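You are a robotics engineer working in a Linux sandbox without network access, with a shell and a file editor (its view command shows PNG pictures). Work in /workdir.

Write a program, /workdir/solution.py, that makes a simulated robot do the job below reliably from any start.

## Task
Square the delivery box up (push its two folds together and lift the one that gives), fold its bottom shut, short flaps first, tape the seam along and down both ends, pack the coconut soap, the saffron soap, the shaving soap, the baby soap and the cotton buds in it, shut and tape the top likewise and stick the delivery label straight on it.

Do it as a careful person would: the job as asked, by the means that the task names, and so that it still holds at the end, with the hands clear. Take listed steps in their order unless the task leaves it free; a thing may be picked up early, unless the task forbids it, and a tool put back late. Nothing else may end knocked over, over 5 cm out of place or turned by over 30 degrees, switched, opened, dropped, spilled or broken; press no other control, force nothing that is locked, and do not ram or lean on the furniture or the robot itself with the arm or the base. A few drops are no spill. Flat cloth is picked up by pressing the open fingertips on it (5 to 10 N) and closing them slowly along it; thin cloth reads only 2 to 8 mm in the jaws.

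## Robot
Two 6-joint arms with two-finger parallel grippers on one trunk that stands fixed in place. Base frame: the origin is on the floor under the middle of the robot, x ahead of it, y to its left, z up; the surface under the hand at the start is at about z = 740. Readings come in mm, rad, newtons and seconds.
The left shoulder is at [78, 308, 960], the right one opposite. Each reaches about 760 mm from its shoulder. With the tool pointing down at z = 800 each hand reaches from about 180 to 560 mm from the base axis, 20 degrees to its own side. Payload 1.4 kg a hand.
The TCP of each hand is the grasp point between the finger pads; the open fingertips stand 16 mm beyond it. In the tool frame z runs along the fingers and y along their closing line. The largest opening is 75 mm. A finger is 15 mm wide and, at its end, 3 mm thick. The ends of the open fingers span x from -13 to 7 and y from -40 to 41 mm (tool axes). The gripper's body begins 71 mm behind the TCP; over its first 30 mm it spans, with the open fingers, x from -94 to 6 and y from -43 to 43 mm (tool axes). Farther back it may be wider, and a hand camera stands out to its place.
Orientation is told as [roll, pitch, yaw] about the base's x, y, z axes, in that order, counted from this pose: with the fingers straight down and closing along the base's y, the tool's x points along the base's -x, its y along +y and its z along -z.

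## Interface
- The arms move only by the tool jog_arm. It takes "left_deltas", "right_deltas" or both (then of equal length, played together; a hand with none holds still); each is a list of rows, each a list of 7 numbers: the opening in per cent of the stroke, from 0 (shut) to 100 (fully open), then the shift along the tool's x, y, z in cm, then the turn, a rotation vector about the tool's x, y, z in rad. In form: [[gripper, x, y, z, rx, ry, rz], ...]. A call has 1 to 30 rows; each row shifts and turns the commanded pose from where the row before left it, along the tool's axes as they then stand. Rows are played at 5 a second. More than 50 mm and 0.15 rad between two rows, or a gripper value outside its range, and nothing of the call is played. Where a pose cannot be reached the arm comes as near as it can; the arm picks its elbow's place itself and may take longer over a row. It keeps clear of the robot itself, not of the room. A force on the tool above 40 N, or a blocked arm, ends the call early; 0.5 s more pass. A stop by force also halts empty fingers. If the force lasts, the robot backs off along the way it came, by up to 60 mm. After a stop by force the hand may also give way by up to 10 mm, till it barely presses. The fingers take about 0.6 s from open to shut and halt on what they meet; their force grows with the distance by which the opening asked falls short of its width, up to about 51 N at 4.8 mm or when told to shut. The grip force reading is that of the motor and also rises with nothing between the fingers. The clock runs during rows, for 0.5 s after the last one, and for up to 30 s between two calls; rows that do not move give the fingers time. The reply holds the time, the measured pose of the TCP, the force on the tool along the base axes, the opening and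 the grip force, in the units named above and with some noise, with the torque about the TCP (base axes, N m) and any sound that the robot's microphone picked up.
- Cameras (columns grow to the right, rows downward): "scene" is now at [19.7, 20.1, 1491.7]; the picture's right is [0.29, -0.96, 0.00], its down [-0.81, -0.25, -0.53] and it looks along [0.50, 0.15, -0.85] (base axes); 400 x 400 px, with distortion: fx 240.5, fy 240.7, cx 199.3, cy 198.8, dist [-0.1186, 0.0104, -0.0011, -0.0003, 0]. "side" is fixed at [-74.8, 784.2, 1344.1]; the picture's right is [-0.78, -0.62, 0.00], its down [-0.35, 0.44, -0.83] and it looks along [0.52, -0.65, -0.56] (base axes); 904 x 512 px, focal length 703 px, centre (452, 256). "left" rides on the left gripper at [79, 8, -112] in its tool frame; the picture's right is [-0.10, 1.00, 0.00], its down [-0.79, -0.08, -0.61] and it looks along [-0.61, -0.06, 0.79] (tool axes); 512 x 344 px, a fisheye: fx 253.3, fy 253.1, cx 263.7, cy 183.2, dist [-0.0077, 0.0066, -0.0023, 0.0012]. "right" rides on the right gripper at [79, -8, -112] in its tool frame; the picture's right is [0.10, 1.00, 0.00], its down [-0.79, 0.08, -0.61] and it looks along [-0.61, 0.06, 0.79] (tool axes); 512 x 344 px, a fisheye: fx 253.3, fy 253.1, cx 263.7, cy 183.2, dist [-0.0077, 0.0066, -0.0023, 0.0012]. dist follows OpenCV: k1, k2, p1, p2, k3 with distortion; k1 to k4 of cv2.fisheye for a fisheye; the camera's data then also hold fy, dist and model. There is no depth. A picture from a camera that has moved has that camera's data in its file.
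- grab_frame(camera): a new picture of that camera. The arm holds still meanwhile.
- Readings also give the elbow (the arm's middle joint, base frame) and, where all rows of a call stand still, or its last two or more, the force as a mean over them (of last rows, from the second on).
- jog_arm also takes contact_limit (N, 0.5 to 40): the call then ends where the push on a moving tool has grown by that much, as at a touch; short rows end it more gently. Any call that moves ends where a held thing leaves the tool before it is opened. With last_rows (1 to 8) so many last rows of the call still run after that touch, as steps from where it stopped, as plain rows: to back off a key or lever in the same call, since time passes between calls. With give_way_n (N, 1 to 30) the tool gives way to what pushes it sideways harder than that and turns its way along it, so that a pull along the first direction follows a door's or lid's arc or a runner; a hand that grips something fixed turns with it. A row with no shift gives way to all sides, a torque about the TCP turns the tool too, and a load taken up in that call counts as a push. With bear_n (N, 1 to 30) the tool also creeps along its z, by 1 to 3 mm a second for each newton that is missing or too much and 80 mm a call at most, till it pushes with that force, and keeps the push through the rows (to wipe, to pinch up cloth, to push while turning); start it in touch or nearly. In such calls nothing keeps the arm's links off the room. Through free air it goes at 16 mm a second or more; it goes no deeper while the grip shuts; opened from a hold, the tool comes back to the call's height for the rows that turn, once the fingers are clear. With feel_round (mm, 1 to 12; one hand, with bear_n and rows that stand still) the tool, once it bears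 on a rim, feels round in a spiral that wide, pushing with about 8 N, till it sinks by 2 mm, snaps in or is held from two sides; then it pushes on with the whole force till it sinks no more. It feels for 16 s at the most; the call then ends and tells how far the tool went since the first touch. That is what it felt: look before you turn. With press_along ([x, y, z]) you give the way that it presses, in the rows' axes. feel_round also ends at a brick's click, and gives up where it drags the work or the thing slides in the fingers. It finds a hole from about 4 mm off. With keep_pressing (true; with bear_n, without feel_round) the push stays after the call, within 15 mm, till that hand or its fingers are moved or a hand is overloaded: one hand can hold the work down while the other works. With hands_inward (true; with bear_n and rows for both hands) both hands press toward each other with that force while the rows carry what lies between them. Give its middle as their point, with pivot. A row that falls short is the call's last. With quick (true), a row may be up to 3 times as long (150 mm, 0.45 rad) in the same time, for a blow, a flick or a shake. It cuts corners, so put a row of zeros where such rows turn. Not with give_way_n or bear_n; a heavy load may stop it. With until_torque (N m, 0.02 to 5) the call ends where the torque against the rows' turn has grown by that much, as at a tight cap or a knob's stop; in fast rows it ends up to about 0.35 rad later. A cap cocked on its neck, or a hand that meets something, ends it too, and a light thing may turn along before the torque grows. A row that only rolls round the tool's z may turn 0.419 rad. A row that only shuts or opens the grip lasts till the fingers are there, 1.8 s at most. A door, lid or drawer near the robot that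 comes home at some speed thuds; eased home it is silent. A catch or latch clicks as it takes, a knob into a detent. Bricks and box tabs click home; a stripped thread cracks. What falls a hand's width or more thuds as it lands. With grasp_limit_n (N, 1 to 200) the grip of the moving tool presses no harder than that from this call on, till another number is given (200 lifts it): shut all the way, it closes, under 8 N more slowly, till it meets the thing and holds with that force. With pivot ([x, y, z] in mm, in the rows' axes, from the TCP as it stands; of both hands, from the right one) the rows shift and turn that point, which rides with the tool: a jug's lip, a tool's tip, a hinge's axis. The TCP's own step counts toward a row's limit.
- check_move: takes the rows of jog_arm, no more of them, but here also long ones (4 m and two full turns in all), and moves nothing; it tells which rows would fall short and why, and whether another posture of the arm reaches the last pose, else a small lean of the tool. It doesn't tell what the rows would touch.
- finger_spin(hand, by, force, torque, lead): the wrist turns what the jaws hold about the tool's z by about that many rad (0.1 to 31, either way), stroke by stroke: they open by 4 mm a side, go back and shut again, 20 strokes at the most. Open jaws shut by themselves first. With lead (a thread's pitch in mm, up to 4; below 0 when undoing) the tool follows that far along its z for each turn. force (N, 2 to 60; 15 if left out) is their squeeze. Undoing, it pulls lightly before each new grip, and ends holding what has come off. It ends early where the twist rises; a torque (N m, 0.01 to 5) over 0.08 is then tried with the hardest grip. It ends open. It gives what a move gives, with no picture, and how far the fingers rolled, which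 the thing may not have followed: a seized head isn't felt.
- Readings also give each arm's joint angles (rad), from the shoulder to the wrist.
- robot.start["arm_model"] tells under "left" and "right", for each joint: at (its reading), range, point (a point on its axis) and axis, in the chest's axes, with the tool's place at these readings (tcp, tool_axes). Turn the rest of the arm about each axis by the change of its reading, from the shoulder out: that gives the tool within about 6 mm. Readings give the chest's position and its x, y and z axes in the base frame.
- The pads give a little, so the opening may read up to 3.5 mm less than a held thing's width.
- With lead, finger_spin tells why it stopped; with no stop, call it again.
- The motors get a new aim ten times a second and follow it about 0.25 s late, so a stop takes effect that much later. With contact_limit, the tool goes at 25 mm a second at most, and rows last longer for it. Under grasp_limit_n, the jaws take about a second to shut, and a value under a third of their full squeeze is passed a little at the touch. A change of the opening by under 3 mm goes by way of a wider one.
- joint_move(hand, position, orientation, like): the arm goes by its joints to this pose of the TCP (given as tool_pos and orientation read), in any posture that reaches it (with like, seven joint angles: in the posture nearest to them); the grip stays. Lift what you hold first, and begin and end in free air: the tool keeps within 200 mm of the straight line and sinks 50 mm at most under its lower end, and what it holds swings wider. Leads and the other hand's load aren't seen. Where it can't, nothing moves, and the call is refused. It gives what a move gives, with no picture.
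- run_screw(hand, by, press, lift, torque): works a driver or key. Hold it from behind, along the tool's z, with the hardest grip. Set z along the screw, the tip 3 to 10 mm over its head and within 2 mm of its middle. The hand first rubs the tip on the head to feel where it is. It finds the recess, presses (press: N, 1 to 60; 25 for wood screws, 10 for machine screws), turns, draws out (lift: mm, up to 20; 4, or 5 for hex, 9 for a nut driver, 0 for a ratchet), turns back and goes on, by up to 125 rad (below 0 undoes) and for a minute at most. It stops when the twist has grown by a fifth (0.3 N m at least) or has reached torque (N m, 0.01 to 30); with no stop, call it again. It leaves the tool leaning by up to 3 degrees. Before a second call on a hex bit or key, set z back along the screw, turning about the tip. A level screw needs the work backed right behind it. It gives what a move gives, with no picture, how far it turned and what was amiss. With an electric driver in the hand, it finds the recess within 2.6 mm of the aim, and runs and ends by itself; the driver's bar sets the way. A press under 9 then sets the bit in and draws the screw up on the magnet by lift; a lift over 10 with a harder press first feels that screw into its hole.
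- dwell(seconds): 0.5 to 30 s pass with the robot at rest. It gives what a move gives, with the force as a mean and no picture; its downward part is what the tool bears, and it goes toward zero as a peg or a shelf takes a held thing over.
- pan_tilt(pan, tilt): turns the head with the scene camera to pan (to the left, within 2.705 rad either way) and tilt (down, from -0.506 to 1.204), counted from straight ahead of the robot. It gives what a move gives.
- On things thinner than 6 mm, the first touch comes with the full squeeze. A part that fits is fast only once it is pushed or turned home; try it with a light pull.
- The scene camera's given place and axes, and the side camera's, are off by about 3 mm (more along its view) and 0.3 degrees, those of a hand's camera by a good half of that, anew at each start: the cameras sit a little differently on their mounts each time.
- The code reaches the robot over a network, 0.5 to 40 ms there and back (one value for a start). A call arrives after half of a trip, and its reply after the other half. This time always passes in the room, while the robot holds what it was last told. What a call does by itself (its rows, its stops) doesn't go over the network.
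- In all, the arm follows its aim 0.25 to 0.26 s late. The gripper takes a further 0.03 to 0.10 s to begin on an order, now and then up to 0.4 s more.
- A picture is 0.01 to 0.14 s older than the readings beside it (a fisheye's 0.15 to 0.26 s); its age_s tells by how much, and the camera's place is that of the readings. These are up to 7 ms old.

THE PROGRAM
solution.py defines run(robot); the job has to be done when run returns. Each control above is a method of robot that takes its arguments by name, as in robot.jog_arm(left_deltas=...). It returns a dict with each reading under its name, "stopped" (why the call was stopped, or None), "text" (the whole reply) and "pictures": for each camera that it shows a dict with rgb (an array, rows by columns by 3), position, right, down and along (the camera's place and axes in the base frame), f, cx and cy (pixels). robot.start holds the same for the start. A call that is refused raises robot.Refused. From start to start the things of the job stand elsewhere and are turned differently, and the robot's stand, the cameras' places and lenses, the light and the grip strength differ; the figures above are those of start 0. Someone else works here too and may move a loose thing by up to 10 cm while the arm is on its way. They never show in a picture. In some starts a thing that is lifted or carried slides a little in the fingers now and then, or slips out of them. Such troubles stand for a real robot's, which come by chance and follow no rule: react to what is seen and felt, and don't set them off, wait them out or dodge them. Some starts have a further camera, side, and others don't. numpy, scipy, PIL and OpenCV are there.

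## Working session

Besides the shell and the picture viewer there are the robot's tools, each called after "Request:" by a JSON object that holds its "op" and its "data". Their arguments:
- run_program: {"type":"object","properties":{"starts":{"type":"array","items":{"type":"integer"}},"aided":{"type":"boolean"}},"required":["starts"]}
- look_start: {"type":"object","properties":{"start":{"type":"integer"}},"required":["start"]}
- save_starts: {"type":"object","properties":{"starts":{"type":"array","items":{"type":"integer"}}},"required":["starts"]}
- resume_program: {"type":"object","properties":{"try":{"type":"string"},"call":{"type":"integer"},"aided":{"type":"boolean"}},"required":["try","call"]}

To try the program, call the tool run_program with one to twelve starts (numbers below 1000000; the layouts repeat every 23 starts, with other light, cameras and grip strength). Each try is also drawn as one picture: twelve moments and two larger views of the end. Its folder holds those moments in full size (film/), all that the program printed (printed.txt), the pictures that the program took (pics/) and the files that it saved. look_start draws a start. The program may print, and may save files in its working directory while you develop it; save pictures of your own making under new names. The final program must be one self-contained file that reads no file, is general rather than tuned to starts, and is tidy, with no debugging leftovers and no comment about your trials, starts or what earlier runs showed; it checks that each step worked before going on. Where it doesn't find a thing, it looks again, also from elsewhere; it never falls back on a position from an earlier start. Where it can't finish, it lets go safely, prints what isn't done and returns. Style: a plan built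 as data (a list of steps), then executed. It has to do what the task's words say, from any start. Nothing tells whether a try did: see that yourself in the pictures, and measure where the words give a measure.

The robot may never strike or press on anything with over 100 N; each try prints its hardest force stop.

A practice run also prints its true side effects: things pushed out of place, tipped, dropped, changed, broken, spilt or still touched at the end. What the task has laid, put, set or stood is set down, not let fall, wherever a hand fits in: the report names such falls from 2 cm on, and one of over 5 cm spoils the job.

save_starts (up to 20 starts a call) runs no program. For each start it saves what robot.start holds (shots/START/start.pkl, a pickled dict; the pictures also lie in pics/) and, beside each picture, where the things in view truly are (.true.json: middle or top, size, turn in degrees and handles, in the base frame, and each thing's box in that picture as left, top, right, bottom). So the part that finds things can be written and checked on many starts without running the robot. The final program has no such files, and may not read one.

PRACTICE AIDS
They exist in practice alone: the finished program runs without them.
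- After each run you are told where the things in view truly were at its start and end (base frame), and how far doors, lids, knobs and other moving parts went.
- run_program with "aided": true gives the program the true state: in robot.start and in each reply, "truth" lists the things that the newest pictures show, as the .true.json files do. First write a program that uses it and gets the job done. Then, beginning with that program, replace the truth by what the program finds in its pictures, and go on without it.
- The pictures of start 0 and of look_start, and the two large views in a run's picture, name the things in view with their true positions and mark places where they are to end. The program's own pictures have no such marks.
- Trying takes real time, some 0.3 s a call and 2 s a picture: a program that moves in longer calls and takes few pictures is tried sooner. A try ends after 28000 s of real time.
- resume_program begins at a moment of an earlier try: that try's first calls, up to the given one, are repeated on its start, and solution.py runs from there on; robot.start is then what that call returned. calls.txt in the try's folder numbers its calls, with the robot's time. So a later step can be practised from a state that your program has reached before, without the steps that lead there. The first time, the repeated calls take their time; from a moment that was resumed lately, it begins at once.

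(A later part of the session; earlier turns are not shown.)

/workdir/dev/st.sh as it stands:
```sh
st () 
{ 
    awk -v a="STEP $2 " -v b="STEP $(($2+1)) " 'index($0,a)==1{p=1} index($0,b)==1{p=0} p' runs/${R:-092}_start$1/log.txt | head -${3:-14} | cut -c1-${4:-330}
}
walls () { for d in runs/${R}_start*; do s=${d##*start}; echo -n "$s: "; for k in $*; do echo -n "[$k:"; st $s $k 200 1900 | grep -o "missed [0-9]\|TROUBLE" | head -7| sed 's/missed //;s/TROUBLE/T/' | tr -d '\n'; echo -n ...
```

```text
truly, at the start (base frame, mm): coconut soap middle [290.0, 397.0, 766.0], turned -101.0 degrees; delivery box inside top [379.0, 177.0, 813.0], turned -112.0 degrees; saffron soap middle [409.0, 412.0, 766.0], turned -76.0 degrees; shaving soap middle [479.0, 397.0, 760.0], turned -64.0 degrees; baby soap middle [584.0, 90.0, 764.0], turned -70.0 degrees; cotton buds middle [571.0, 302.0, 762.0], turned -162.0 degrees; delivery label middle [335.0, -185.0, 815.0], turned -99.0 degrees; delivery box back bottom flap middle [287.0, 64.0, 751.0], turned to 0.0 degrees (shut 90.0, open 0.0); delivery box right bottom flap middle [280.0, 34.0, 744.0], turned to -0.0 degrees (shut 90.0, open 0.0); delivery box back wall middle [367.0, 31.0, 751.0], turned to 178.0 degrees (shut 90.0, open 0.0); delivery box right wall middle [356.0, 3.0, 744.0], turned to 2.0 degrees (shut 90.0, open 0.0); delivery box right top flap middle [432.0, -28.0, 744.0], turned to -0.0 degrees (shut 90.0, open 0.0); delivery box back top flap middle [447.0, -1.0, 751.0], turned to 0.0 degrees (shut 90.0, open 0.0); delivery box front bottom flap middle [340.0, 193.0, 742.0], turned to 0.0 degrees (shut 90.0, open 0.0); label feeder middle [373.0, -191.0, 777.0], turned -99.0 degrees; delivery box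 left bottom flap middle [355.0, 220.0, 748.0], turned to 0.0 degrees (shut 90.0, open 0.0)
truly, at the end (base frame, mm): delivery box middle [401.0, 56.0, 792.0], turned -179.0 degrees; coconut soap middle [350.0, 73.0, 773.0], turned 179.0 degrees; delivery box inside top [401.0, 128.0, 748.0], turned -179.0 degrees; saffron soap middle [349.0, 176.0, 773.0], turned 3.0 degrees; shaving soap middle [444.0, 155.0, 767.0], turned -179.0 degrees; baby soap middle [349.0, 126.0, 771.0], turned 0.0 degrees; cotton buds middle [449.0, 99.0, 769.0], turned 0.0 degrees; delivery label middle [403.0, 93.0, 845.0], turned -87.0 degrees; pink face cloth middle [381.0, -471.0, 760.0], its own corners [[315.0, -403.0, 748.0], [306.0, -530.0, 744.0], [458.0, -547.0, 745.0], [459.0, -369.0, 743.0]], 33% lying open; display hook middle [352.0, 492.0, 751.0], turned -87.0 degrees; display hook middle [352.0, 553.0, 751.0], turned -92.0 degrees; display hook middle [352.0, 609.0, 751.0], turned -88.0 degrees; red price ticket middle [465.0, 485.0, 755.0], turned -87.0 degrees; thumb nut middle [465.0, 555.0, 747.0], turned -90.0 degrees; thumb nut middle [465.0, 610.0, 747.0], turned -90.0 degrees; square upright middle [555.0, 525.0, 828.0], turned -90.0 degrees
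truly, parts that move: delivery box back bottom flap turns from 90 (shut) to 0 (open) degrees: 0 at the start, -1.7 to 90.3 on the way, 90 at the end; delivery box right bottom flap turns from 90 (shut) to 0 (open) degrees: -0 at the start, -0 to 139.3 on the way, 89.7 at the end; delivery box back wall turns from 90 (shut) to 0 (open) degrees: 178 at the start, 45 to 178 on the way, 90.3 at the end; delivery box right wall turns from 90 (shut) to 0 (open) degrees: 2 at the start, 2 to 135 on the way, 89.7 at the end; delivery box right top flap turns from 90 (shut) to 0 (open) degrees: -0 at the start, -0 to 117.9 on the way, 89.9 at the end; delivery box back top flap turns from 90 (shut) to 0 (open) degrees: 0 at the start, 0 to 90.3 on the way, 89.9 at the end; delivery box front bottom flap turns from 90 (shut) to 0 (open) degrees: 0 at the start, 0 to 90.3 on the way, 90 at the end; delivery box left bottom flap turns from 90 (shut) to 0 (open) degrees: 0 at the start, 0 to 141.9 on the way, 89.7 at the end
done 973 1618

start 91: the program ran to its end; ended at 1878 s after 1134 calls; force stops 0; side effects: order buds was dropped, not set down; picture: runs/112_start91/film.png
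truly, at the start (base frame, mm): coconut soap middle [384.0, 378.0, 766.0], turned 27.0 degrees; delivery box inside top [460.0, 97.0, 813.0], turned -90.0 degrees; saffron soap middle [499.0, 268.0, 766.0], turned 88.0 degrees; shaving soap middle [411.0, 297.0, 760.0], turned -120.0 degrees; baby soap middle [669.0, 244.0, 764.0], turned -116.0 degrees; cotton buds middle [674.0, 98.0, 762.0], turned 150.0 degrees; delivery label middle [383.0, -209.0, 815.0], turned -89.0 degrees; delivery box back bottom flap middle [419.0, -43.0, 751.0], turned to 0.0 degrees (shut 90.0, open 0.0); delivery box front bottom flap middle [418.0, 97.0, 742.0], turned to 0.0 degrees (shut 90.0, open 0.0); delivery box left bottom flap middle [422.0, 127.0, 748.0], turned to 0.0 degrees (shut 90.0, open 0.0); label feeder middle [421.0, -208.0, 777.0], turned -89.0 degrees; delivery box back wall middle [505.0, -43.0, 751.0], turned to 178.0 degrees (shut 90.0, open 0.0); delivery box left wall middle [504.0, 127.0, 748.0], turned to 2.0 degrees (shut 90.0, open 0.0); display hook middle [452.0, 442.0, 751.0], turned -87.0 degrees; delivery box back top flap middle [591.0, -42.0, 751.0], turned to 0.0 degrees (shut 90.0, open 0.0); delivery box right top flap middle [588.0, -73.0, 744.0], turned to -0.0 degrees (shut 90.0, open 0.0)
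truly, at the end (base frame, mm): delivery box middle [432.0, 43.0, 792.0], turned 178.0 degrees; delivery box inside top [435.0, 115.0, 748.0], turned 178.0 degrees; saffron soap middle [387.0, 167.0, 773.0], turned -179.0 degrees; baby soap middle [385.0, 116.0, 771.0], turned -2.0 degrees; cotton buds middle [480.0, 96.0, 765.0], turned -3.0 degrees; delivery label middle [436.0, 78.0, 846.0], turned -90.0 degrees; pink face cloth middle [481.0, -521.0, 760.0], its own corners [[415.0, -453.0, 748.0], [406.0, -580.0, 744.0], [558.0, -597.0, 745.0], [559.0, -419.0, 743.0]], 33% lying open; display hook middle [452.0, 503.0, 751.0], turned -92.0 degrees; display hook middle [452.0, 559.0, 751.0], turned -88.0 degrees; display hook middle [452.0, 442.0, 751.0], turned -87.0 degrees; cross bar middle [390.0, 760.0, 752.0], turned -89.0 degrees; header sign middle [448.0, 760.0, 778.0], turned -91.0 degrees; thumb nut middle [565.0, 505.0, 747.0], turned -90.0 degrees; thumb nut middle [565.0, 560.0, 747.0], turned -90.0 degrees; red price ticket middle [565.0, 435.0, 755.0], turned -87.0 degrees; label feeder middle [421.0, -208.0, 777.0], turned -89.0 degrees
truly, parts that move: delivery box back bottom flap turns from 90 (shut) to 0 (open) degrees: 0 at the start, -1 to 90.3 on the way, 90 at the end; delivery box front bottom flap turns from 90 (shut) to 0 (open) degrees: 0 at the start, 0 to 90.3 on the way, 90 at the end; delivery box left bottom flap turns from 90 (shut) to 0 (open) degrees: 0 at the start, 0 to 140.5 on the way, 89.7 at the end; delivery box back wall turns from 90 (shut) to 0 (open) degrees: 178 at the start, 45 to 178 on the way, 90.5 at the end; delivery box left wall turns from 90 (shut) to 0 (open) degrees: 2 at the start, 2 to 135 on the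 way, 89.5 at the end; delivery box back top flap turns from 90 (shut) to 0 (open) degrees: 0 at the start, -0.8 to 90.3 on the way, 89.9 at the end; delivery box right top flap turns from 90 (shut) to 0 (open) degrees: -0 at the start, -0 to 123.1 on the way, 89.9 at the end; delivery box front top flap turns from 90 (shut) to 0 (open) degrees: 0 at the start, -1.8 to 90.3 on the way, 90.2 at the end
done 1134 1878

start 80: the program ran to its end; ended at 1637 s after 943 calls; force stops 0; side effects: none; picture: runs/112_start80/film.png
truly, at the start (base frame, mm): delivery box middle [410.0, 50.0, 742.0], turned -90.0 degrees; coconut soap middle [311.0, 319.0, 766.0], turned -172.0 degrees; delivery box inside top [365.0, 50.0, 813.0], turned -90.0 degrees; saffron soap middle [409.0, 184.0, 766.0], turned 7.0 degrees; shaving soap middle [577.0, 275.0, 760.0], turned 127.0 degrees; baby soap middle [569.0, 87.0, 764.0], turned 66.0 degrees; cotton buds middle [303.0, 217.0, 762.0], turned -33.0 degrees; delivery label middle [313.0, -285.0, 815.0], turned -90.0 degrees; delivery box back bottom flap middle [324.0, -90.0, 751.0], turned to 0.0 degrees (shut 90.0, open 0.0); delivery box back wall middle [410.0, -90.0, 751.0], turned to 178.0 degrees (shut 90.0, open 0.0); delivery box front bottom flap middle [324.0, 50.0, 742.0], turned to 0.0 degrees (shut 90.0, open 0.0); label feeder middle [351.0, -285.0, 777.0], turned -90.0 degrees; delivery box back top flap middle [496.0, -90.0, 751.0], turned to 0.0 degrees (shut 90.0, open 0.0); delivery box left bottom flap middle [328.0, 80.0, 748.0], turned to 0.0 degrees (shut 90.0, open 0.0); delivery box left wall middle [410.0, 80.0, 748.0], turned to 2.0 degrees (shut 90.0, open 0.0); display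 hook middle [352.0, 392.0, 751.0], turned -87.0 degrees
truly, at the end (base frame, mm): delivery box middle [409.0, -7.0, 792.0], turned 169.0 degrees; coconut soap middle [482.0, 105.0, 773.0], turned -14.0 degrees; delivery box inside top [423.0, 63.0, 748.0], turned 169.0 degrees; saffron soap middle [461.0, 11.0, 773.0], turned 171.0 degrees; shaving soap middle [373.0, 47.0, 767.0], turned 170.0 degrees; baby soap middle [473.0, 55.0, 771.0], turned 168.0 degrees; cotton buds middle [379.0, 99.0, 769.0], turned -12.0 degrees; delivery label middle [416.0, 27.0, 845.0], turned -101.0 degrees; pink face cloth middle [381.0, -571.0, 760.0], its own corners [[316.0, -503.0, 748.0], [307.0, -630.0, 744.0], [459.0, -647.0, 745.0], [459.0, -469.0, 743.0]], 33% lying open; display hook middle [352.0, 509.0, 751.0], turned -88.0 degrees; display hook middle [352.0, 454.0, 751.0], turned -92.0 degrees; display hook middle [352.0, 392.0, 751.0], turned -87.0 degrees; header sign middle [348.0, 710.0, 778.0], turned -91.0 degrees; cross bar middle [290.0, 710.0, 752.0], turned -89.0 degrees; label feeder middle [351.0, -284.0, 777.0], turned -90.0 degrees; thumb nut middle [465.0, 510.0, 747.0], turned -90.0 degrees
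truly, parts that move: delivery box back bottom flap turns from 90 (shut) to 0 (open) degrees: 0 at the start, -1.6 to 90.3 on the way, 90 at the end; delivery box back wall turns from 90 (shut) to 0 (open) degrees: 178 at the start, 45 to 178 on the way, 90.6 at the end; delivery box front bottom flap turns from 90 (shut) to 0 (open) degrees: 0 at the start, 0 to 90.3 on the way, 90 at the end; delivery box back top flap turns from 90 (shut) to 0 (open) degrees: 0 at the start, -1.4 to 90.4 on the way, 89.9 at the end; delivery box left bottom flap turns from 90 (shut) to 0 (open) degrees: 0 at the start, 0 to 144.9 on the way, 89.7 at the end; delivery box left wall turns from 90 (shut) to 0 (open) degrees: 2 at the start, 2 to 135 on the way, 89.4 at the end; delivery box front top flap turns from 90 (shut) to 0 (open) degrees: 0 at the start, -0.3 to 90.3 on the way, 90.2 at the end; delivery box left top flap turns from 90 (shut) to 0 (open) degrees: 0 at the start, 0 to 123.1 on the way, 89.9 at the end
done 943 1637

start 82: the program ran to its end; ended at 447 s after 252 calls; force stops 0; side effects: none; picture: runs/112_start82/film.png
truly, at the start (base frame, mm): coconut soap middle [473.0, 356.0, 766.0], turned 163.0 degrees; delivery box inside top [424.0, 124.0, 813.0], turned -84.0 degrees; saffron soap middle [639.0, 263.0, 766.0], turned -99.0 degrees; shaving soap middle [709.0, 292.0, 760.0], turned -136.0 degrees; baby soap middle [624.0, 160.0, 764.0], turned 101.0 degrees; cotton buds middle [710.0, 371.0, 762.0], turned 177.0 degrees; delivery label middle [503.0, -238.0, 815.0], turned -115.0 degrees; delivery box back bottom flap middle [396.0, -19.0, 751.0], turned to 0.0 degrees (shut 90.0, open 0.0); delivery box right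 bottom flap middle [403.0, -49.0, 744.0], turned to -0.0 degrees (shut 90.0, open 0.0); delivery box left bottom flap middle [383.0, 150.0, 748.0], turned to 0.0 degrees (shut 90.0, open 0.0); delivery box front bottom flap middle [382.0, 120.0, 742.0], turned to 0.0 degrees (shut 90.0, open 0.0); delivery box back wall middle [482.0, -11.0, 751.0], turned to 178.0 degrees (shut 90.0, open 0.0); delivery box left wall middle [465.0, 159.0, 748.0], turned to 2.0 degrees (shut 90.0, open 0.0); delivery box right wall middle [485.0, -41.0, 744.0], turned to 2.0 degrees (shut 90.0, open 0.0); delivery box left top flap middle [547.0, 167.0, 748.0], turned to 0.0 degrees (shut 90.0, open 0.0); delivery box back top flap middle [568.0, -2.0, 751.0], turned to 0.0 degrees (shut 90.0, open 0.0)
truly, at the end (base frame, mm): delivery box middle [355.0, 82.0, 857.0], turned -98.0 degrees; coconut soap middle [502.0, 397.0, 766.0], turned 170.0 degrees; delivery box inside top [424.0, 72.0, 904.0], turned -98.0 degrees; saffron soap middle [639.0, 263.0, 766.0], turned -99.0 degrees; shaving soap middle [709.0, 292.0, 760.0], turned -136.0 degrees; baby soap middle [423.0, 397.0, 764.0], turned 79.0 degrees; cotton buds middle [710.0, 371.0, 762.0], turned 177.0 degrees; delivery label middle [503.0, -239.0, 815.0], turned -114.0 degrees; pink face cloth middle [531.0, -521.0, 760.0], its own corners [[465.0, -453.0, 748.0], [456.0, -580.0, 744.0], [608.0, -597.0, 745.0], [609.0, -419.0, 743.0]], 33% lying open; delivery box left bottom flap middle [437.0, 169.0, 942.0], turned to -0.1 degrees (shut 90.0, open 0.0); display hook middle [502.0, 503.0, 751.0], turned -92.0 degrees; display hook middle [502.0, 559.0, 751.0], turned -88.0 degrees; display hook middle [502.0, 442.0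, 751.0], turned -87.0 degrees; cross bar middle [440.0, 760.0, 752.0], turned -89.0 degrees; delivery box left wall middle [440.0, 169.0, 860.0], turned to 87.1 degrees (shut 90.0, open 0.0); header sign middle [498.0, 760.0, 778.0], turned -91.0 degrees
truly, parts that move: delivery box back bottom flap turns from 90 (shut) to 0 (open) degrees: 0 at the start, 0 to 0 on the way, 0 at the end; delivery box right bottom flap turns from 90 (shut) to 0 (open) degrees: -0 at the start, -0.2 to 0.6 on the way, -0.2 at the end; delivery box left bottom flap turns from 90 (shut) to 0 (open) degrees: 0 at the start, -0.2 to 0.7 on the way, -0.1 at the end; delivery box front bottom flap turns from 90 (shut) to 0 (open) degrees: 0 at the start, 0 to 0.1 on the way, 0.1 at the end; delivery box back wall turns from 90 (shut) to 0 (open) degrees: 178 at the start, 45 to 178 on the way, 92.9 at the end; delivery box left wall turns from 90 (shut) to 0 (open) degrees: 2 at the start, 2 to 135 on the way, 87.1 at the end; delivery box right wall turns from 90 (shut) to 0 (open) degrees: 2 at the start, 2 to 135 on the way, 87.1 at the end; delivery box left top flap turns from 90 (shut) to 0 (open) degrees: 0 at the start, 0 to 0.7 on the way, 0.7 at the end
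FAILED step 5 call 252:

start 76: the program ran to its end; ended at 1583 s after 927 calls; force stops 0; side effects: none; picture: runs/112_start76/film.png
truly, at the start (base frame, mm): delivery box middle [377.0, 29.0, 742.0], turned -106.0 degrees; coconut soap middle [497.0, 286.0, 766.0], turned -32.0 degrees; delivery box inside top [334.0, 41.0, 813.0], turned -106.0 degrees; saffron soap middle [403.0, 223.0, 766.0], turned -107.0 degrees; shaving soap middle [488.0, 185.0, 760.0], turned 162.0 degrees; baby soap middle [566.0, 103.0, 764.0], turned -153.0 degrees; cotton buds middle [390.0, 327.0, 762.0], turned -175.0 degrees; delivery label middle [306.0, -319.0, 815.0], turned -72.0 degrees; delivery box back bottom flap middle [256.0, -83.0, 751.0], turned to 0.0 degrees (shut 90.0, open 0.0); delivery box back wall middle [339.0, -106.0, 751.0], turned to 178.0 degrees (shut 90.0, open 0.0); delivery box front bottom flap middle [294.0, 52.0, 742.0], turned to 0.0 degrees (shut 90.0, open 0.0); delivery box left bottom flap middle [306.0, 80.0, 748.0], turned to 0.0 degrees (shut 90.0, open 0.0); delivery box left wall middle [385.0, 58.0, 748.0], turned to 2.0 degrees (shut 90.0, open 0.0); delivery box back top flap middle [422.0, -129.0, 751.0], turned to 0.0 degrees (shut 90.0, open 0.0); display hook middle [352.0, 392.0, 751.0], turned -87.0 degrees; delivery box front top flap middle [460.0, 5.0, 742.0], turned to 0.0 degrees (shut 90.0, open 0.0)
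truly, at the end (base frame, mm): delivery box middle [401.0, -5.0, 792.0], turned 169.0 degrees; coconut soap middle [475.0, 105.0, 773.0], turned 166.0 degrees; delivery box inside top [415.0, 65.0, 748.0], turned 169.0 degrees; saffron soap middle [451.0, 6.0, 773.0], turned 171.0 degrees; shaving soap middle [366.0, 49.0, 767.0], turned -12.0 degrees; baby soap middle [464.0, 57.0, 771.0], turned 167.0 degrees; cotton buds middle [367.0, 94.0, 769.0], turned 168.0 degrees; delivery label middle [408.0, 27.0, 845.0], turned -100.0 degrees; pink face cloth middle [381.0, -571.0, 760.0], its own corners [[316.0, -503.0, 748.0], [307.0, -630.0, 744.0], [459.0, -647.0, 745.0], [459.0, -469.0, 743.0]], 33% lying open; display hook middle [352.0, 509.0, 751.0], turned -88.0 degrees; display hook middle [352.0, 454.0, 751.0], turned -92.0 degrees; display hook middle [352.0, 392.0, 751.0], turned -87.0 degrees; label feeder middle [342.0, -307.0, 777.0], turned -72.0 degrees; header sign middle [348.0, 710.0, 778.0], turned -91.0 degrees; cross bar middle [290.0, 710.0, 752.0], turned -89.0 degrees; thumb nut middle [465.0, 510.0, 747.0], turned -90.0 degrees
truly, parts that move: delivery box back bottom flap turns from 90 (shut) to 0 (open) degrees: 0 at the start, -1.4 to 90.3 on the way, 90 at the end; delivery box back wall turns from 90 (shut) to 0 (open) degrees: 178 at the start, 45 to 178 on the way, 90.7 at the end; delivery box front bottom flap turns from 90 (shut) to 0 (open) degrees: 0 at the start, 0 to 90.3 on the way, 90 at the end; delivery box left bottom flap turns from 90 (shut) to 0 (open) degrees: 0 at the start, 0 to 144.8 on the way, 89.7 at the end; delivery box left wall turns from 90 (shut) to 0 (open) degrees: 2 at the start, 2 to 135 on the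 way, 89.3 at the end; delivery box back top flap turns from 90 (shut) to 0 (open) degrees: 0 at the start, -1.3 to 90.3 on the way, 89.9 at the end; delivery box front top flap turns from 90 (shut) to 0 (open) degrees: 0 at the start, -1.5 to 90.3 on the way, 90.2 at the end; delivery box left top flap turns from 90 (shut) to 0 (open) degrees: 0 at the start, 0 to 116 on the way, 89.9 at the end
done 927 1583

start 77: the program ran to its end; ended at 1626 s after 989 calls; force stops 0; side effects: none; picture: runs/112_start77/film.png
truly, at the start (base frame, mm): delivery box middle [460.0, 0.0, 742.0], turned -90.0 degrees; coconut soap middle [634.0, 256.0, 766.0], turned 179.0 degrees; delivery box inside top [415.0, 0.0, 813.0], turned -90.0 degrees; saffron soap middle [412.0, 195.0, 766.0], turned -93.0 degrees; shaving soap middle [657.0, 160.0, 760.0], turned -90.0 degrees; baby soap middle [559.0, 177.0, 764.0], turned 44.0 degrees; cotton buds middle [502.0, 272.0, 762.0], turned 7.0 degrees; delivery label middle [363.0, -335.0, 815.0], turned -90.0 degrees; delivery box back bottom flap middle [374.0, -140.0, 751.0], turned to 0.0 degrees (shut 90.0, open 0.0); header sign middle [398.0, 660.0, 778.0], turned -91.0 degrees; delivery box front bottom flap middle [374.0, 0.0, 742.0], turned to 0.0 degrees (shut 90.0, open 0.0); cross bar middle [340.0, 660.0, 752.0], turned -89.0 degrees; delivery box left bottom flap middle [378.0, 30.0, 748.0], turned to 0.0 degrees (shut 90.0, open 0.0); delivery box back wall middle [460.0, -140.0, 751.0], turned to 178.0 degrees (shut 90.0, open 0.0); display hook middle [402.0, 459.0, 751.0], turned -88.0 degrees; delivery box left wall middle [460.0, 30.0, 748.0], turned to 2.0 degrees (shut 90.0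, open 0.0)
truly, at the end (base frame, mm): delivery box middle [403.0, -9.0, 792.0], turned 167.0 degrees; coconut soap middle [478.0, 100.0, 773.0], turned -17.0 degrees; delivery box inside top [418.0, 61.0, 748.0], turned 167.0 degrees; saffron soap middle [457.0, 11.0, 773.0], turned 166.0 degrees; shaving soap middle [370.0, 45.0, 767.0], turned 164.0 degrees; baby soap middle [467.0, 50.0, 771.0], turned 165.0 degrees; cotton buds middle [376.0, 91.0, 769.0], turned -14.0 degrees; delivery label middle [412.0, 25.0, 845.0], turned -99.0 degrees; cross bar middle [340.0, 660.0, 752.0], turned -89.0 degrees; header sign middle [398.0, 660.0, 778.0], turned -91.0 degrees; display hook middle [402.0, 459.0, 751.0], turned -88.0 degrees; display hook middle [402.0, 404.0, 751.0], turned -92.0 degrees; label feeder middle [401.0, -335.0, 777.0], turned -90.0 degrees; pink face cloth middle [431.0, -621.0, 760.0], its own corners [[366.0, -553.0, 748.0], [357.0, -680.0, 744.0], [509.0, -697.0, 745.0], [509.0, -519.0, 743.0]], 33% lying open; display hook middle [402.0, 342.0, 751.0], turned -87.0 degrees; hook stand base middle [520.0, 660.0, 761.0], turned -90.0 degrees
truly, parts that move: delivery box back bottom flap turns from 90 (shut) to 0 (open) degrees: 0 at the start, 0 to 90.3 on the way, 90 at the end; delivery box front bottom flap turns from 90 (shut) to 0 (open) degrees: 0 at the start, -1.5 to 90.3 on the way, 90 at the end; delivery box left bottom flap turns from 90 (shut) to 0 (open) degrees: 0 at the start, 0 to 144 on the way, 89.7 at the end; delivery box back wall turns from 90 (shut) to 0 (open) degrees: 178 at the start, 45 to 178 on the way, 90.7 at the end; delivery box left wall turns from 90 (shut) to 0 (open) degrees: 2 at the start,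 2 to 135 on the way, 89.3 at the end; delivery box left top flap turns from 90 (shut) to 0 (open) degrees: 0 at the start, 0 to 123.1 on the way, 89.8 at the end; delivery box front top flap turns from 90 (shut) to 0 (open) degrees: 0 at the start, -1.6 to 90.3 on the way, 90.1 at the end; delivery box back top flap turns from 90 (shut) to 0 (open) degrees: 0 at the start, -0.3 to 90.3 on the way, 89.9 at the end
done 989 1626
```

```bash
cd /workdir; . dev/st.sh; R=112; walls 7 10 21 24; echo; st 82 1 8; st 82 4 12; st 82 5 40 400
```

```text
71: [7:0] [10:110] [21:0] [24:112]  troubles: 0
72: [7:0] [10:10] [21:0] [24:112]  troubles: 0
73: [7:0] [10:0] [21:0] [24:10]  troubles: 0
75: [7:] [10:] [21:] [24:]  troubles: 4
76: [7:0] [10:0] [21:0] [24:111]  troubles: 0
77: [7:0] [10:0] [21:0] [24:111]  troubles: 1
80: [7:0] [10:10] [21:0] [24:111]  troubles: 0
82: [7:] [10:] [21:] [24:]  troubles: 4
84: [7:0] [10:10] [21:0] [24:111]  troubles: 0
85: [7:0] [10:10] [21:0] [24:111]  troubles: 1
90: [7:0] [10:0] [21:0] [24:112]  troubles: 0
91: [7:0] [10:10] [21:0] [24:111]  troubles: 1
75  ! 128 jog_arm stopped in row 2 (right hand): the arm was blocked 
75   129 TROUBLE stopped in row 2 (right hand): the arm was blocked; the commanded pose is now the measured one make_room:135 draw_gun_near:114 slide_gun:94 reach_for_gun:120 reach_for:94 arri
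75  ! 152 jog_arm stopped in row 24 (right hand): the force on the tool passed its limit at 40 N (the readings are from after the stop) 
75   153 TROUBLE stopped in row 24 (right hand): the force on the tool passed its limit at 40 N (the readings are from after the stop); the commanded pose is now the measured one make_room:135
75   177 TROUBLE something holds a hand back make_room:135 draw_gun_near:114 slide_gun:94 reach_for_gun:120 reach_for:94 arrive:257 
75   211 TROUBLE the right hand cannot reach [ 797. -119.  775.] make_room:135 draw_gun_near:114 slide_gun:94 reach_for_gun:120 reach_for:94 arrive:254 follow:235 order:122 
77  ! 537 jog_arm stopped in row 2 (left hand): the held thing left the tool 
77   538 TROUBLE stopped in row 2 (left hand): the held thing left the tool; the commanded pose is now the measured one pack:359 travel:380 follow:242 play:201 
77  ! 961 jog_arm stopped in row 4 (right hand): the held thing left the tool 
82   228 TROUBLE the left hand cannot reach its goal fold_short_flaps:163 fold_flaps:314 travel:370 
82   236 TROUBLE the left hand cannot reach its goal fold_short_flaps:163 fold_flaps:314 travel:370 
82   244 TROUBLE the left hand cannot reach its goal fold_short_flaps:163 fold_flaps:314 travel:370 
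82   252 TROUBLE the left hand cannot reach its goal fold_short_flaps:163 fold_flaps:314 travel:370 
85   191 TROUBLE the box does not look as it should turn_up:158 see_box:174 
91  ! 648 jog_arm stopped in row 12 (left hand): the held thing left the tool 
91   649 TROUBLE stopped in row 12 (left hand): the held thing left the tool; the commanded pose is now the measured one pack:359 travel:380 follow:242 play:201 
91  ! 732 jog_arm ['heard: thud'] 

STEP 1 call 64 t 122: choose where to work 
   64 station taping 0.40 [463 92 -4.9] 
   64 station folding 2.8 [441 73 86] 
   64 station packing 13 [468 96 71] 
   64 station laying 15 [456 100 0.10] 
   64 station squaring 13 [464 101 0.57] 
   cpu 11 
STEP 4 call 203 t 364: stand the box bottom up 
   203 tip 7.4 [1.0 2.5 77 56 -0.70 68 37 0.41] 
   212 box 0.76 [-12 1 -6 95] 
   cpu 2.8 
STEP 5 call 212 t 384: fold the bottom's short flaps 
   228 box 0.78 [2 -1 1 87 -6 -3 1 1] 
   228 TROUBLE the left hand cannot reach its goal fold_short_flaps:163 fold_flaps:314 travel:370 
   234 box 0.79 [-1 0 0 87 -6 -3 1 1] | coc 0.87 0.83 | saf 0.65 2.6 | sha 0.63 1.5 | bab 0.73 3.4 | cot 0.79 2.9 
   236 TROUBLE the left hand cannot reach its goal fold_short_flaps:163 fold_flaps:314 travel:370 
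   242 box 0.80 [0 1 0 88 -6 -3 3 1] | coc 0.90 0.79 | saf 0.69 2.4 | sha 0.67 1.0 | bab 0.73 2.3 | cot 0.78 2.7 
   244 TROUBLE the left hand cannot reach its goal fold_short_flaps:163 fold_flaps:314 travel:370 
   250 box 0.79 [0 0 0 88 -6 -3 4 1] | coc 0.86 1.0 | saf 0.65 2.5 | sha 0.64 3.1 | bab 0.74 2.4 | cot 0.80 3.9 
   252 TROUBLE the left hand cannot reach its goal fold_short_flaps:163 fold_flaps:314 travel:370 
FAILED step 5 call 252: Trouble('the left hand cannot reach its goal') attempt:254 fold_short_flaps:163 fold_flaps:314 travel:370 
```

```bash
cd /workdir; . dev/st.sh; R=112; st 91 2 40 300; grep -n "STEP 1[3-8]" runs/112_start91/log.txt; echo; st 75 2 50 260
```

```text
STEP 2 call 64 t 128: make room 
   64 move shaving soap left 10 7.0 <550 364 112> 
   64 move shaving soap right 8.0 -31 <537 -198 -83> 
   67 close look shaving soap 0.81 (1.4 0.00) 
   72 close look shaving soap 0.89 (1.3 0.00) 
   77 close look shaving soap 0.76 (1.0 0.01) 
   82 hold shaving soap 0.94 [-1.4 -0.03 0.06] [-0.20 -0.62 -0.10] [0.00 0.00 0.00] | 1.9 | 4.5 | 0.32 | -0.10 
   92 move saffron soap left 10 6.4 <379 479 -91> 
   92 move saffron soap right 5.1 -32 <570 -203 -123> 
   95 close look saffron soap 0.93 (2.8 0.02) 
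   100 close look saffron soap 0.92 (0.62 0.00) 
   105 close look saffron soap 0.92 (0.36 0.00) 
   110 hold saffron soap 1.0 [1.5 -0.12 -1.1] [-0.26 0.05 -0.49] [0.00 0.00 0.00] | 0.99 | -1.6 | 1.3 | -2.0 
   119 rest -14 [-45 -21 4.7 17] 
   119 slide 7.8 [0.00 36 -3.2 0.16 -0.29 0.00] 
   122 close look gun 0.88 (3.4 0.00) 
   127 close look gun 0.84 (0.49 0.00) 
   132 close look gun 0.65 (1.7 0.02) 
   144 close look gun 0.34 (11 0.07) 
   152 gun 0.90 <694 -181 -78> | coc 0.95 0.58 | saf 0.77 4.5 | sha 0.74 4.9 | bab 0.64 4.8 | cot 0.72 6.1 
   cpu 18 
105:STEP 13 call 417 t 784: pack the coconut soap 
117:STEP 14 call 468 t 863: pack the saffron soap 
128:STEP 15 call 505 t 914: pack the shaving soap 
140:STEP 16 call 543 t 962: pack the baby soap 
158:STEP 17 call 605 t 1039: pack the cotton buds 
202:STEP 18 call 736 t 1223: fold the top's short flaps 

STEP 2 call 64 t 125: make room 
   64 move shaving soap left 10 7.5 <425 381 -111> 
   64 move shaving soap right -624 0 None 
   67 close look shaving soap 0.68 (2.1 0.01) 
   72 close look shaving soap 0.71 (0.71 0.00) 
   76 close look shaving soap 0.64 (0.94 0.00) 
   81 hold shaving soap 0.89 [-0.58 -0.41 -1.6] [0.43 0.36 -0.70] [0.00 0.00 0.00] | 5.4 | -0.62 | 0.76 | 0.27 
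   91 move coconut soap left 10 6.4 <413 478 92> 
   91 move coconut soap right 7.2 -28 <433 -197 -176> 
   94 close look coconut soap 0.95 (1.5 0.01) 
   99 close look coconut soap 0.95 (0.10 0.00) 
   104 close look coconut soap 0.89 (1.0 0.01) 
   109 hold coconut soap 0.85 [-2.4 0.16 -1.9] [-0.05 -0.43 0.37] [0.00 0.00 0.00] | -0.13 | 0.02 | 0.84 | -1.1 
   118 rest -18 [-121 51 5.5 21] 
   118 slide -11 [-52 51 -11 12 1.2 0.00] 
   121 close look gun 0.91 (3.2 0.02) 
   126 close look gun 0.89 (2.5 0.01) 
  ! 128 jog_arm stopped in row 2 (right hand): the arm was blocked 
   129 TROUBLE stopped in row 2 (right hand): the arm was blocked; the commanded pose is now the measured one make_room:135 draw_gun_near:114 slide_gun:94 reach_for_gun:120 reach_for:94 arrive:260 feel:249 follow:242 play:201 
   137 box 0.91 [-1 1 0 3] | coc 0.91 2.9 | saf 0.85 3.1 | sha 0.73 1.0 | bab 0.74 3.6 | cot 0.73 2.1 
   139 rest -13 [-108 11 -1.7 23] 
   139 slide -2.1 [-47 52 -8.1 0.09 -0.32 0.00] 
   142 close look gun 0.29 (6.8 0.15) 
   151 gun 0.90 <804 -176 -76> 
   151 slide -40 [-24 64 -2.4 0.02 0.05 0.00] 
  ! 152 jog_arm stopped in row 24 (right hand): the force on the tool passed its limit at 40 N (the readings are from after the stop) 
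   153 TROUBLE stopped in row 24 (right hand): the force on the tool passed its limit at 40 N (the readings are from after the stop); the commanded pose is now the measured one make_room:135 draw_gun_near:114 slide_gun:94 reach_for_gun:120 reach_for:89 travel:
   161 box 0.96 [0 1 0 3] | coc 0.94 3.1 | saf 0.84 3.0 | sha 0.71 1.4 | bab 0.74 3.5 | cot 0.75 2.0 
   163 rest -14 [-108 7.5 -2.7 23] 
   163 slide -40 [-24 64 -2.9 0.20 -0.20 0.00] 
   166 close look gun 0.83 (13 0.01) 
   167 slide -104 [-21 64 -14 -0.22 -0.11 0.00] 
   170 close look gun 0.84 (5.0 0.02) 
   175 close look gun 0.74 (4.0 0.01) 
   177 TROUBLE something holds a hand back make_room:135 draw_gun_near:114 slide_gun:94 reach_for_gun:120 reach_for:94 arrive:257 
   185 box 0.96 [0 -1 0 3] | coc 0.93 3.0 | saf 0.86 2.9 | sha 0.72 1.1 | bab 0.73 3.2 | cot 0.76 2.6 
   187 rest -14 [-106 10 -0.16 23] 
   187 slide -67 [-35 64 -14 0.27 0.71 0.00] 
   190 close look gun 0.23 (20 0.18) 
   199 gun 0.89 <817 -174 -84> 
   199 slide -258 [0.00 64 -22 0.03 0.18 0.00] 
   202 close look gun 0.79 (8.5 0.01) 
   203 slide -361 [0.00 64 -23 0.27 0.19 0.00] 
   206 close look gun 0.80 (3.2 0.00) 
   211 close look gun 0.74 (2.5 0.01) 
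   211 TROUBLE the right hand cannot reach [ 797. -119.  775.] make_room:135 draw_gun_near:114 slide_gun:94 reach_for_gun:120 reach_for:94 arrive:254 follow:235 order:122 
FAILED step 2 call 211: Trouble('the right hand cannot reach [ 797. -119.  775.]') attempt:254 make_room:135 draw_gun_near:114 slide_gun:94 reach_for_gun:120 reach_for:94 arrive:254 follow:235 order:122 
```

```bash
cd /workdir; . dev/st.sh; R=112; st 91 16 30 400; st 91 17 50 400; sed -n 100,420p src/i_goods.py
```

```text
STEP 16 call 543 t 962: pack the baby soap 
   543 gap -15 26 | 1.9 
   567 box 0.94 [0 -2 0 89] 
   567 packed coconut soap 0.33 (3.9 0.12) <69 49 -3> 
   567 packed saffron soap 0.78 (2.3 0.09) <50 -51 4> 
   567 packed shaving soap 0.39 (0.82 0.00) <-44 -30 -178> 
   567 slot 6.0 5.0 [52 0.00 0.00 0.00 8.0 8.0] 
   570 close look baby soap 0.70 (0.87 0.03) 
   575 close look baby soap 0.80 (0.20 0.01) 
   580 close look baby soap 0.85 (0.40 0.00) 
   587 box 0.93 [0 0 0 89] 
   587 hold baby soap 0.88 [-0.47 0.43 1.5] [0.33 -0.49 0.65] [0.02 -0.63 -0.65] | 8.6 | -0.72 | -1.4 | -0.43 | -1.9 
   605 box 0.94 [0 1 0 89] 
   605 packed coconut soap 0.32 (3.2 0.13) <68 49 -4> 
   605 packed saffron soap 0.78 (0.25 0.00) <50 -51 4> 
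   605 packed shaving soap 0.37 (3.3 0.02) <-41 -30 -179> 
   605 packed baby soap 0.83 (1.7 0.00) <50 0 0> 
   cpu 3.3 
STEP 17 call 605 t 1039: pack the cotton buds 
   605 slot 5.4 -423 [-50 28 180 -6.0 4.0 4.0] 
   605 move cotton buds left 7.0 6.1 <557 353 102> 
   605 move cotton buds right -194 0 None 
   608 close look cotton buds 0.84 (2.5 0.00) 
   613 close look cotton buds 0.81 (1.7 0.01) 
   618 close look cotton buds 0.72 (2.1 0.03) 
   623 hold cotton buds 0.62 [-3.3 -0.33 -3.9] [-0.77 -3.0 -0.40] [0.00 0.00 0.00] | 2.4 | 1.7 | -2.1 | 1.2 
   633 slot 5.4 8.0 [-50 28 180 -6.0 4.0 4.0] 
   636 close look cotton buds 0.85 (2.8 0.03) 
   640 close look cotton buds 0.92 (2.2 0.01) 
   645 close look cotton buds 0.92 (0.64 0.00) 
  ! 648 jog_arm stopped in row 12 (left hand): the held thing left the tool 
   649 TROUBLE stopped in row 12 (left hand): the held thing left the tool; the commanded pose is now the measured one pack:359 travel:380 follow:242 play:201 
   655 box 0.92 [1 1 0 89 -1 0 1 0] 
   664 cotton buds 0.89 <604 269 164> 
   669 box 0.96 [-1 -1 0 89] 
   669 packed coconut soap 0.33 (6.0 0.05) <68 55 1> 
   669 packed saffron soap 0.75 (0.44 0.00) <49 -51 4> 
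   669 packed shaving soap 0.51 (2.2 0.01) <-42 -30 -179> 
   669 packed baby soap 0.90 (0.51 0.01) <50 -0 -0> 
   669 slot 5.4 -356 [-50 28 180 -6.0 4.0 4.0] 
   669 move cotton buds left 9.4 7.0 <512 374 -125> 
   669 move cotton buds right -950 0 None 
   672 close look cotton buds 0.46 (6.0 0.05) 
   676 close look cotton buds 0.49 (2.8 0.01) 
   681 close look cotton buds 0.53 (3.2 0.01) 
   686 hold cotton buds 0.52 [-14 -0.55 -0.97] [0.93 10 0.78] [0.00 0.00 0.00] | 9.6 | -1.3 | -0.38 | 0.20 | -1.3 
   696 slot 5.4 8.0 [-50 28 180 -6.0 4.0 4.0] 
   699 close look cotton buds 0.54 (8.3 0.01) 
   700 slot 5.4 8.0 [-50 28 180 -6.0 4.0 4.0] 
   703 close look cotton buds 0.50 (0.53 0.01) 
   707 close look cotton buds 0.61 (3.4 0.09) 
   712 close look cotton buds 0.51 (3.3 0.06) 
   719 box 0.93 [1 2 0 89] 
   719 hold cotton buds 0.35 [1.3 0.51 -3.6] [0.11 2.5 0.30] [0.00 0.00 0.00] | 2.1 | -0.99 | -0.18 | -0.90 
  ! 732 jog_arm ['heard: thud'] 
   736 box 0.94 [0 0 0 89] 
   736 packed coconut soap 0.63 (7.0 0.06) <72 52 0> 
   736 packed saffron soap 0.48 (14 0.00) <59 -62 3> 
   736 packed shaving soap 0.41 (5.0 0.13) <-38 -33 174> 
   736 packed baby soap 0.70 (1.2 0.01) <49 0 -1> 
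   736 packed cotton buds 0.31 (7.8 0.01) <-50 20 179> 
   cpu 16 


def sinks_to(job, hand, T):
    """Lowers the hand gently, and tells whether nothing but its own friction has held it up."""
    for _ in range(2):
        job.feel(8, GENTLE, **{hand: T})
        job.note("|", -job.arms[hand].shortfall()[2])
        if job.arms[hand].shortfall()[2] > -8:
            return True
    return False


def set_down(job, hand, T, gap, rise=45):
    """Lowers the held thing to the pose T unless it meets something, lets go of it and draws the hand up."""
    arm, (name, grasp) = job.arms[hand], job.held[hand]
    job.arrive(**{hand: job.above(hand, T @ grasp, 60, Z)})
    for height in (36, 18, 5, 3):
        if not sinks_to(job, hand, job.above(hand, T @ grasp, height, Z)):
            job.follow(**{hand: job.above(hand, T @ grasp, 60, Z)})
            raise Trouble(f"the {name} met something on its way down")
        if arm.gap < 10:
            raise Trouble(f"the {name} slipped out of the fingers")
    arm.carry()
    job.follow(3, **{hand: Aim(T @ grasp, -Z, trim=arm.aim.trim)})
    job.grip(**{hand: gap})
    del job.held[hand]
    job.put(name, flat_pose(*T[:2, 3], heading(T[:3, 0])))
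    job.follow(**{hand: job.above(hand, arm.aim.pose, rise, Z)})


def packet_grasp(size, shift, tilt, depth=14.0):
    return pose((shift, 0, size[2] - depth), aimed(math.pi, -tilt * DEG)) @ pose(-TIP)


def packet_approach(size, grasp, about, lean):
    """The grasp from either end, and leaning about the packet's length; the packet comes round as the jaws shut."""
    return pose(R=rot(Z, math.pi * (about > 0))) @ turn_about(grasp[:3, 3] - 8 * Z, X, lean * DEG) @ grasp


def ease_of_picking(job, hand, name, T, floor=-np.inf):
    """How comfortably the hand comes down to the pose T and goes up again; the box is given a wider berth."""
    blocks = job.blocks([name, "box"]) + [(middle, half + 10 * abs(job.box.upper_end)) for middle, half in job.box.blocks]
    ease = job.ease(hand, [T, T @ pose((0, 0, -40))], blocks, min(STROKE, size_of(job, name)[1] + 16), floor=floor)
    if ease <= floor:
        return ease
    return min(ease, job.ease(hand, [job.above(hand, T, 85), job.above(hand, T, 65, Z)], blocks, STROKE) + 4)


def best_approach(job, hand, name, place, grasp):
    options = [(packet_approach(size_of(job, name), grasp, about, lean), abs(lean))
               for lean in (0, -9, 9, -18, 18) for about in (0, 1)]
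    best = -np.inf, None
    for approach, lean in options:
        ease = min(8, ease_of_picking(job, hand, name, place @ approach, best[0])) - lean / 6
        best = max(best, (ease, approach), key=merit)
        if ease == 8:
            break
    return best


def lift_packet(job, hand, name, grasp):
    size, arm = size_of(job, name), job.arms[hand]
    job.grip(PACKET_GRIP, **{hand: 0})
    if not min(size) - 6 < arm.gap < size[1] + 14:
        del job.places[name]
        raise Trouble(f"the fingers missed the {name}")
    if arm.gap < size[1] - 4.5 and abs(arm.gap - size[2]) < 4:
        job.kinds[name] = packet(job.kinds[name].colour, size[[0, 2, 1]])
    hold(job, hand, name, grasp, 0.8, Z * size[2] / 2)
    job.follow(**{hand: job.above(hand, arm.aim.pose, 65, Z)})


def free_grasp(job, hand, name):
    """The easiest way of all for the hand to take a packet: its ease, the approach, the opening and the grasp."""
    def grasps(values):
        grasp = packet_grasp(size, values[3], values[2], min(size[2] - 14, 20 + 0.25 * abs(values[1])))
        return packet_approach(size, grasp, *values[:2]), min(STROKE, size[1] + 18 + abs(values[1]) / 2), grasp

    def score(values, floor):
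        ease = ease_of_picking(job, hand, name, job.places[name] @ grasps(values)[0], floor)
        return min(10, 3 * ease) - np.abs(values[1:]) @ (0.1, 0.04, 0.1)

    size = size_of(job, name)
    ease, values = best_choice(score, (-1, -42, -50, -12), (1, 42, 20, 12), [(-1, 0, 0, 0), (1, 0, 0, 0)], 300, 9.5)
    return ease, *grasps(values)


def move_packet(job, name):
    """Sets a packet down out of the way, where it is easy to take for packing."""
    def choose():
        options = []
        for hand in SIDE:
            ease, approach, gap, grasp = free_grasp(job, hand, name)
            worth, spot = parking_spot(job, hand, name, grasp) if ease > -4 - 5 * job.failures else (0, None)
            job.note("move", name, hand, ease, worth, spot)
            if spot is not None:
                options.append((ease + worth, hand, approach, gap, grasp, spot))
        if not options:
            raise Trouble(f"the {name} cannot be moved to a free place")
        return max(options, key=merit)[1:]

    hand, grasp, spot = reach_for(job, name, choose)
    lift_packet(job, hand, name, grasp)
    put_aside(job, hand, spot)


def put_aside(job, hand, spot):
    name, grasp = job.held[hand]
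    if spot is None:
        raise Trouble(f"the bench has no free place for the {name}")
    job.travel(**{hand: job.above(hand, spot @ grasp, 65, Z)})
    see_hanging(job, hand, job.look(hand))
    set_down(job, hand, spot, min(STROKE, size_of(job, name)[1] + 16))


def parking_spot(job, hand, name, grasp):
    """The best free place for a packet, and its worth; till the packing begins, it should be out of the work's way."""
    def slack(points):
        return np.min([job.clutter(points) - 14, block_distance(blocks, points) - 20, job.ground.inside(points) - 15,
                       block_distance(blocks, points + 50 * Z) - 20, job.ground.litter(points) - 9, spare(points) + 18], axis=0)

    def spare(points):
        return job.spare(points) + 1000 * (job.box.upper_end == TOP)

    size, blocks = size_of(job, name), job.blocks([name, "table"])
    middles = job.random.uniform((180, -420, TABLE + 12), (680, 640, TABLE + 12), (80000, 3))
    middles = middles[slack(middles) > size[1] / 2 - 2]
    yaws = job.random.uniform(-math.pi, math.pi, len(middles))
    rims = lattice([(HERE, size * (0.5, 0.5, 0))], 25)[::2] @ turns(Z, yaws).transpose(0, 2, 1) + middles[:, None]
    slacks, best = slack(rims).min(1), (-np.inf, None)
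    for index in np.flatnonzero(slacks > 0)[:1200]:
        spot, outside = flat_pose(*middles[index, :2], yaws[index]), spare(rims[index]).min() - 5
        worth = 1.3 * min(0, outside) - abs(min(slacks[index], outside) - 6) / 12
        worth -= apart(spot, job.places.get(name, job.arms[hand].reading))[0] / 150
        worth -= max(0, np.linalg.norm((spot[:3, 3] - arm_base("left"))[:2]) - 500) / 25
        if worth + 8 > best[0]:
            ease = min(8, ease_of_picking(job, hand, name, spot @ grasp, 3))
            if ease > 3 and worth + ease > best[0]:
                for_box = packet_grasp(size, *SLOTS[name][4:])
                ease = min(ease, max(-20, best_approach(job, "left", name, spot, for_box)[0]))
                best = max(best, (worth + ease, spot), key=merit)
    return best


# ----------------------------------------------------------------------------------------------
# Packing
# ----------------------------------------------------------------------------------------------

def packing_frame(job):
    """A level frame on the middle of the box's floor."""
    F = job.box.frame(heading(job.stations["packing"][:3, 0]))
    return shifted(F, Z * (TABLE + BOX_FLOOR - F[2, 3]))


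def in_slot(F, size, slot):
    """The packet's pose in the slot, and the grasp for it."""
    x, y, yaw, lean, shift, tilt = slot
    T = flat_pose(x, y, yaw * DEG, size[1] / 2 * abs(math.sin(lean * DEG))) @ pose(R=rot(X, lean * DEG))
    return F @ T, packet_grasp(size, shift, tilt)


def way_out(job, T):
    """Poses that take the left hand from T straight up out of the box."""
    return [job.eased("left", shifted(T, rise * Z)) for rise in (60, 85, 125, 180)]


def ease_of_slot(job, name, slot, floor=-np.inf):
    F, size = packing_frame(job), size_of(job, name)
    T, grasp = in_slot(F, size, slot)
    blocks = job.box.blocks + [part for other in job.packed for part in job.things[other]]
    body = lattice(placed(shifted(T, 12 * Z), job.kinds[name].solid), 20)
    to_walls = vec(LENGTH, WIDTH) / 2 - np.abs(apply(inv(F), body)[:, :2])
    reserved = [part for other, kept in SLOTS.items() if other != name and other not in job.packed
                for part in placed(in_slot(F, size_of(job, other), kept)[0], job.kinds[other].solid)]
    worst = min(block_distance(blocks, body).min(), block_distance(blocks + reserved, body).min() + 8, to_walls.min())
    if worst <= floor:
        return worst
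    poses = [shifted(T, rise * Z) @ grasp for rise in (0, 14, 60, 85)]
    return min(worst, 2 + job.ease("left", poses, blocks, size[1] + 4, floor=floor))


def note_packed(job, name):
    job.kinds[name] = packet(GOODS[name][0], size_of(job, name), BOX_FLOOR)
    job.packed[name] = inv(job.box.pose) @ job.places.pop(name)


def look_into_box(job):
    job.open_to(left=STROKE)
    job.travel(left=way_out(job, packing_frame(job) @ PARTING)[-1])
    see_packed(job, job.look("scene", *SIDE))


def widen_gap(job, name):
    """Where two packets flank the slot closely, opens the jaws between them, which pushes them to the walls."""
    def enters(T):
        job.follow(left=shifted(job.arms["left"].aim.pose, Z * max(0, T[2, 3] + 30 - job.arms["left"].aim.pose[2, 3])))
        job.arrive(left=shifted(T, 30 * Z))
        return sinks_to(job, "left", shifted(T, 6 * Z))

    F = packing_frame(job)
    spots = {other: apply(inv(F), corners(job.things[other])) for other in job.packed}
    flanks = sorted((spot[:, 1].mean(), other) for other, spot in spots.items() if abs(spot[:, 0].mean() - SLOTS[name][0]) < 30)
    if len(flanks) != 2:
        return
    low, high = spots[flanks[0][1]][:, 1].max(), spots[flanks[1][1]][:, 1].min()
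    job.note("gap", low, high)
    if not 8 < high - low < size_of(job, name)[1] + 24:
        return
    T = F @ pose(Y * (low + high) / 2) @ PARTING
    job.open_to(left=0)
    job.travel(left=way_out(job, T)[-1])
    job.follow(left=way_out(job, T)[::-1])
    if any(enters(T @ pose(aside * Y)) for aside in (0, -7, 7)):
        T = F @ PARTING
        job.arrive(left=T)
        for gap in range(8, 57, 8):
            job.grip(left=gap)
        job.grip(left=20)
        for y, other in flanks:
            shift = math.copysign(35 + size_of(job, other)[1] / 2, y) - y
            job.packed[other] = inv(job.box.pose) @ shifted(job.box.pose @ job.packed[other], shift * F[:3, 1])
    job.follow(15, left=way_out(job, T))
    look_into_box(job)


def pack(job, name):
    """Sets a packet into its slot, or as near to that as the packets before it allow."""
    def score(slot, floor):
        ease = ease_of_slot(job, name, slot, floor)
        return min(6, ease, 5 * ease) - np.abs(slot - SLOTS[name]).sum() / 12

    def choose():
        for least in (2 * (job.failures < 2), 0, 0):
            size = size_of(job, name)
            ease, slot = best_choice(score, (-75, -55, -30, -18, 16 - size[0] / 2, 0), (75, 55, 210, 18, size[0] / 2 - 16, 32),
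                                     [SLOTS[name], *SLOTS.values()], 500, 5)
            picking, approach = best_approach(job, "left", name, job.places[name], packet_grasp(size, *slot[4:]))
            job.note("slot", ease, picking, slot)
            if ease_of_slot(job, name, slot) < -3:
                raise Trouble(f"the box has no room for the {name}")
            if picking > least:
                return "left", approach, min(STROKE, size[1] + 20), slot
            move_packet(job, name)
        raise Trouble(f"the {name} cannot be held so that it goes into the box")

    if name not in job.places and name not in job.packed:
        look_anew(job, name)
    if name in job.places and (np.abs((inv(job.box.pose) @ job.places[name])[:2, 3]) < vec(LENGTH, WIDTH) / 2).all():
        note_packed(job, name)
    bring_box(job, job.stations["packing"])
    if job.failures:
        look_into_box(job)
    if name in job.packed:
        return
    widen_gap(job, name)
    slot = reach_for(job, name, choose)[1]
    size = size_of(job, name)
    T, grasp = in_slot(packing_frame(job), size, slot)
    lift_packet(job, "left", name, grasp)
    job.travel(left=way_out(job, T @ grasp)[-1])
    views = job.look("scene", *SIDE)
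    job.see_box(views, rigid=True)
    T, grasp = in_slot(packing_frame(job), size, slot)[0], see_hanging(job, "left", views[1:])
    job.follow(left=way_out(job, T @ grasp)[::-1])
    set_down(job, "left", T, size[1] + 8, 22)
    note_packed(job, name)
    job.follow(15, left=way_out(job, T @ grasp))
    job.grip(left=STROKE)
    see_packed(job, job.look("scene", *SIDE))


def see_packed(job, views):
    """Finds how the packets now stand in the box."""
    job.see_box(views, rigid=True)
    for name, T in job.packed.items():
        seen, score = job.kinds[name].refine(views, job.box.pose @ T, job.blocks([name]), (9, 5, 3))
        job.note("packed", name, score, apart(seen, job.box.pose @ T), inv(job.box.frame(1.2)) @ seen)
        if score > 0.4:
            job.packed[name] = inv(job.box.pose) @ seen
    job.put_box(job.box)


def see_hold(job, hand, views):
    """Finds how the held thing has slid and turned between the pads, and returns the grasp as it now is."""
    name, grasp = job.held[hand]
    kind, tool = job.kinds[name], job.arms[hand].tool()
    seats = [view.pose for view in views]

    def slid(values):
        return pose(values[:3], rot(values[3:6], 1)) @ inv(grasp)

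    def shape(values):
        return placed(tool @ slid(values), kind.seen)

    def cameras(values):
        return [T if view.camera == hand else shifted(T, values[6:]) for view, T in zip(views, seats)]

    seeds = [vec(x, 0, z, 0, turn * DEG, 0) for turn in range(-21, 22, 7) for x in (-14, -7, 0, 7, 14)
             for z in (-7, 0, 7, 14, 21)]
    start = max(seeds, key=lambda seed: contrast(views, shape(seed), kind.colour)[0] - np.abs(seed) @ HOLD_DOUBT)
    values, share = settle(views, shape, np.r_[start, 0, 0, 0], vec(3, 0.5, 3, 0.02, 0.08, 0.02, 1, 1, 1), kind.colour,
                           (), (12, 6, 3), cameras)
    job.note("hold", name, share, values[:3], values[3:6] / DEG, values[6:])
    if share > (0.25 if name == "gun" else 0.4):
        job.held[hand] = name, inv(slid(values))
    return job.held[hand][1]


def see_hanging(job, hand, views):
    """Shifts the planned grasp so that the held packet's foot comes down where it should, however it has slid."""
    name, grasp = job.held[hand]
    hanging = corners(placed(grasp @ inv(see_hold(job, hand, views)), job.kinds[name].solid))
    job.held[hand] = name, shifted(grasp, -vec(*hanging.mean(0)[:2], hanging[:, 2].min()))
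    return job.held[hand][1]
```

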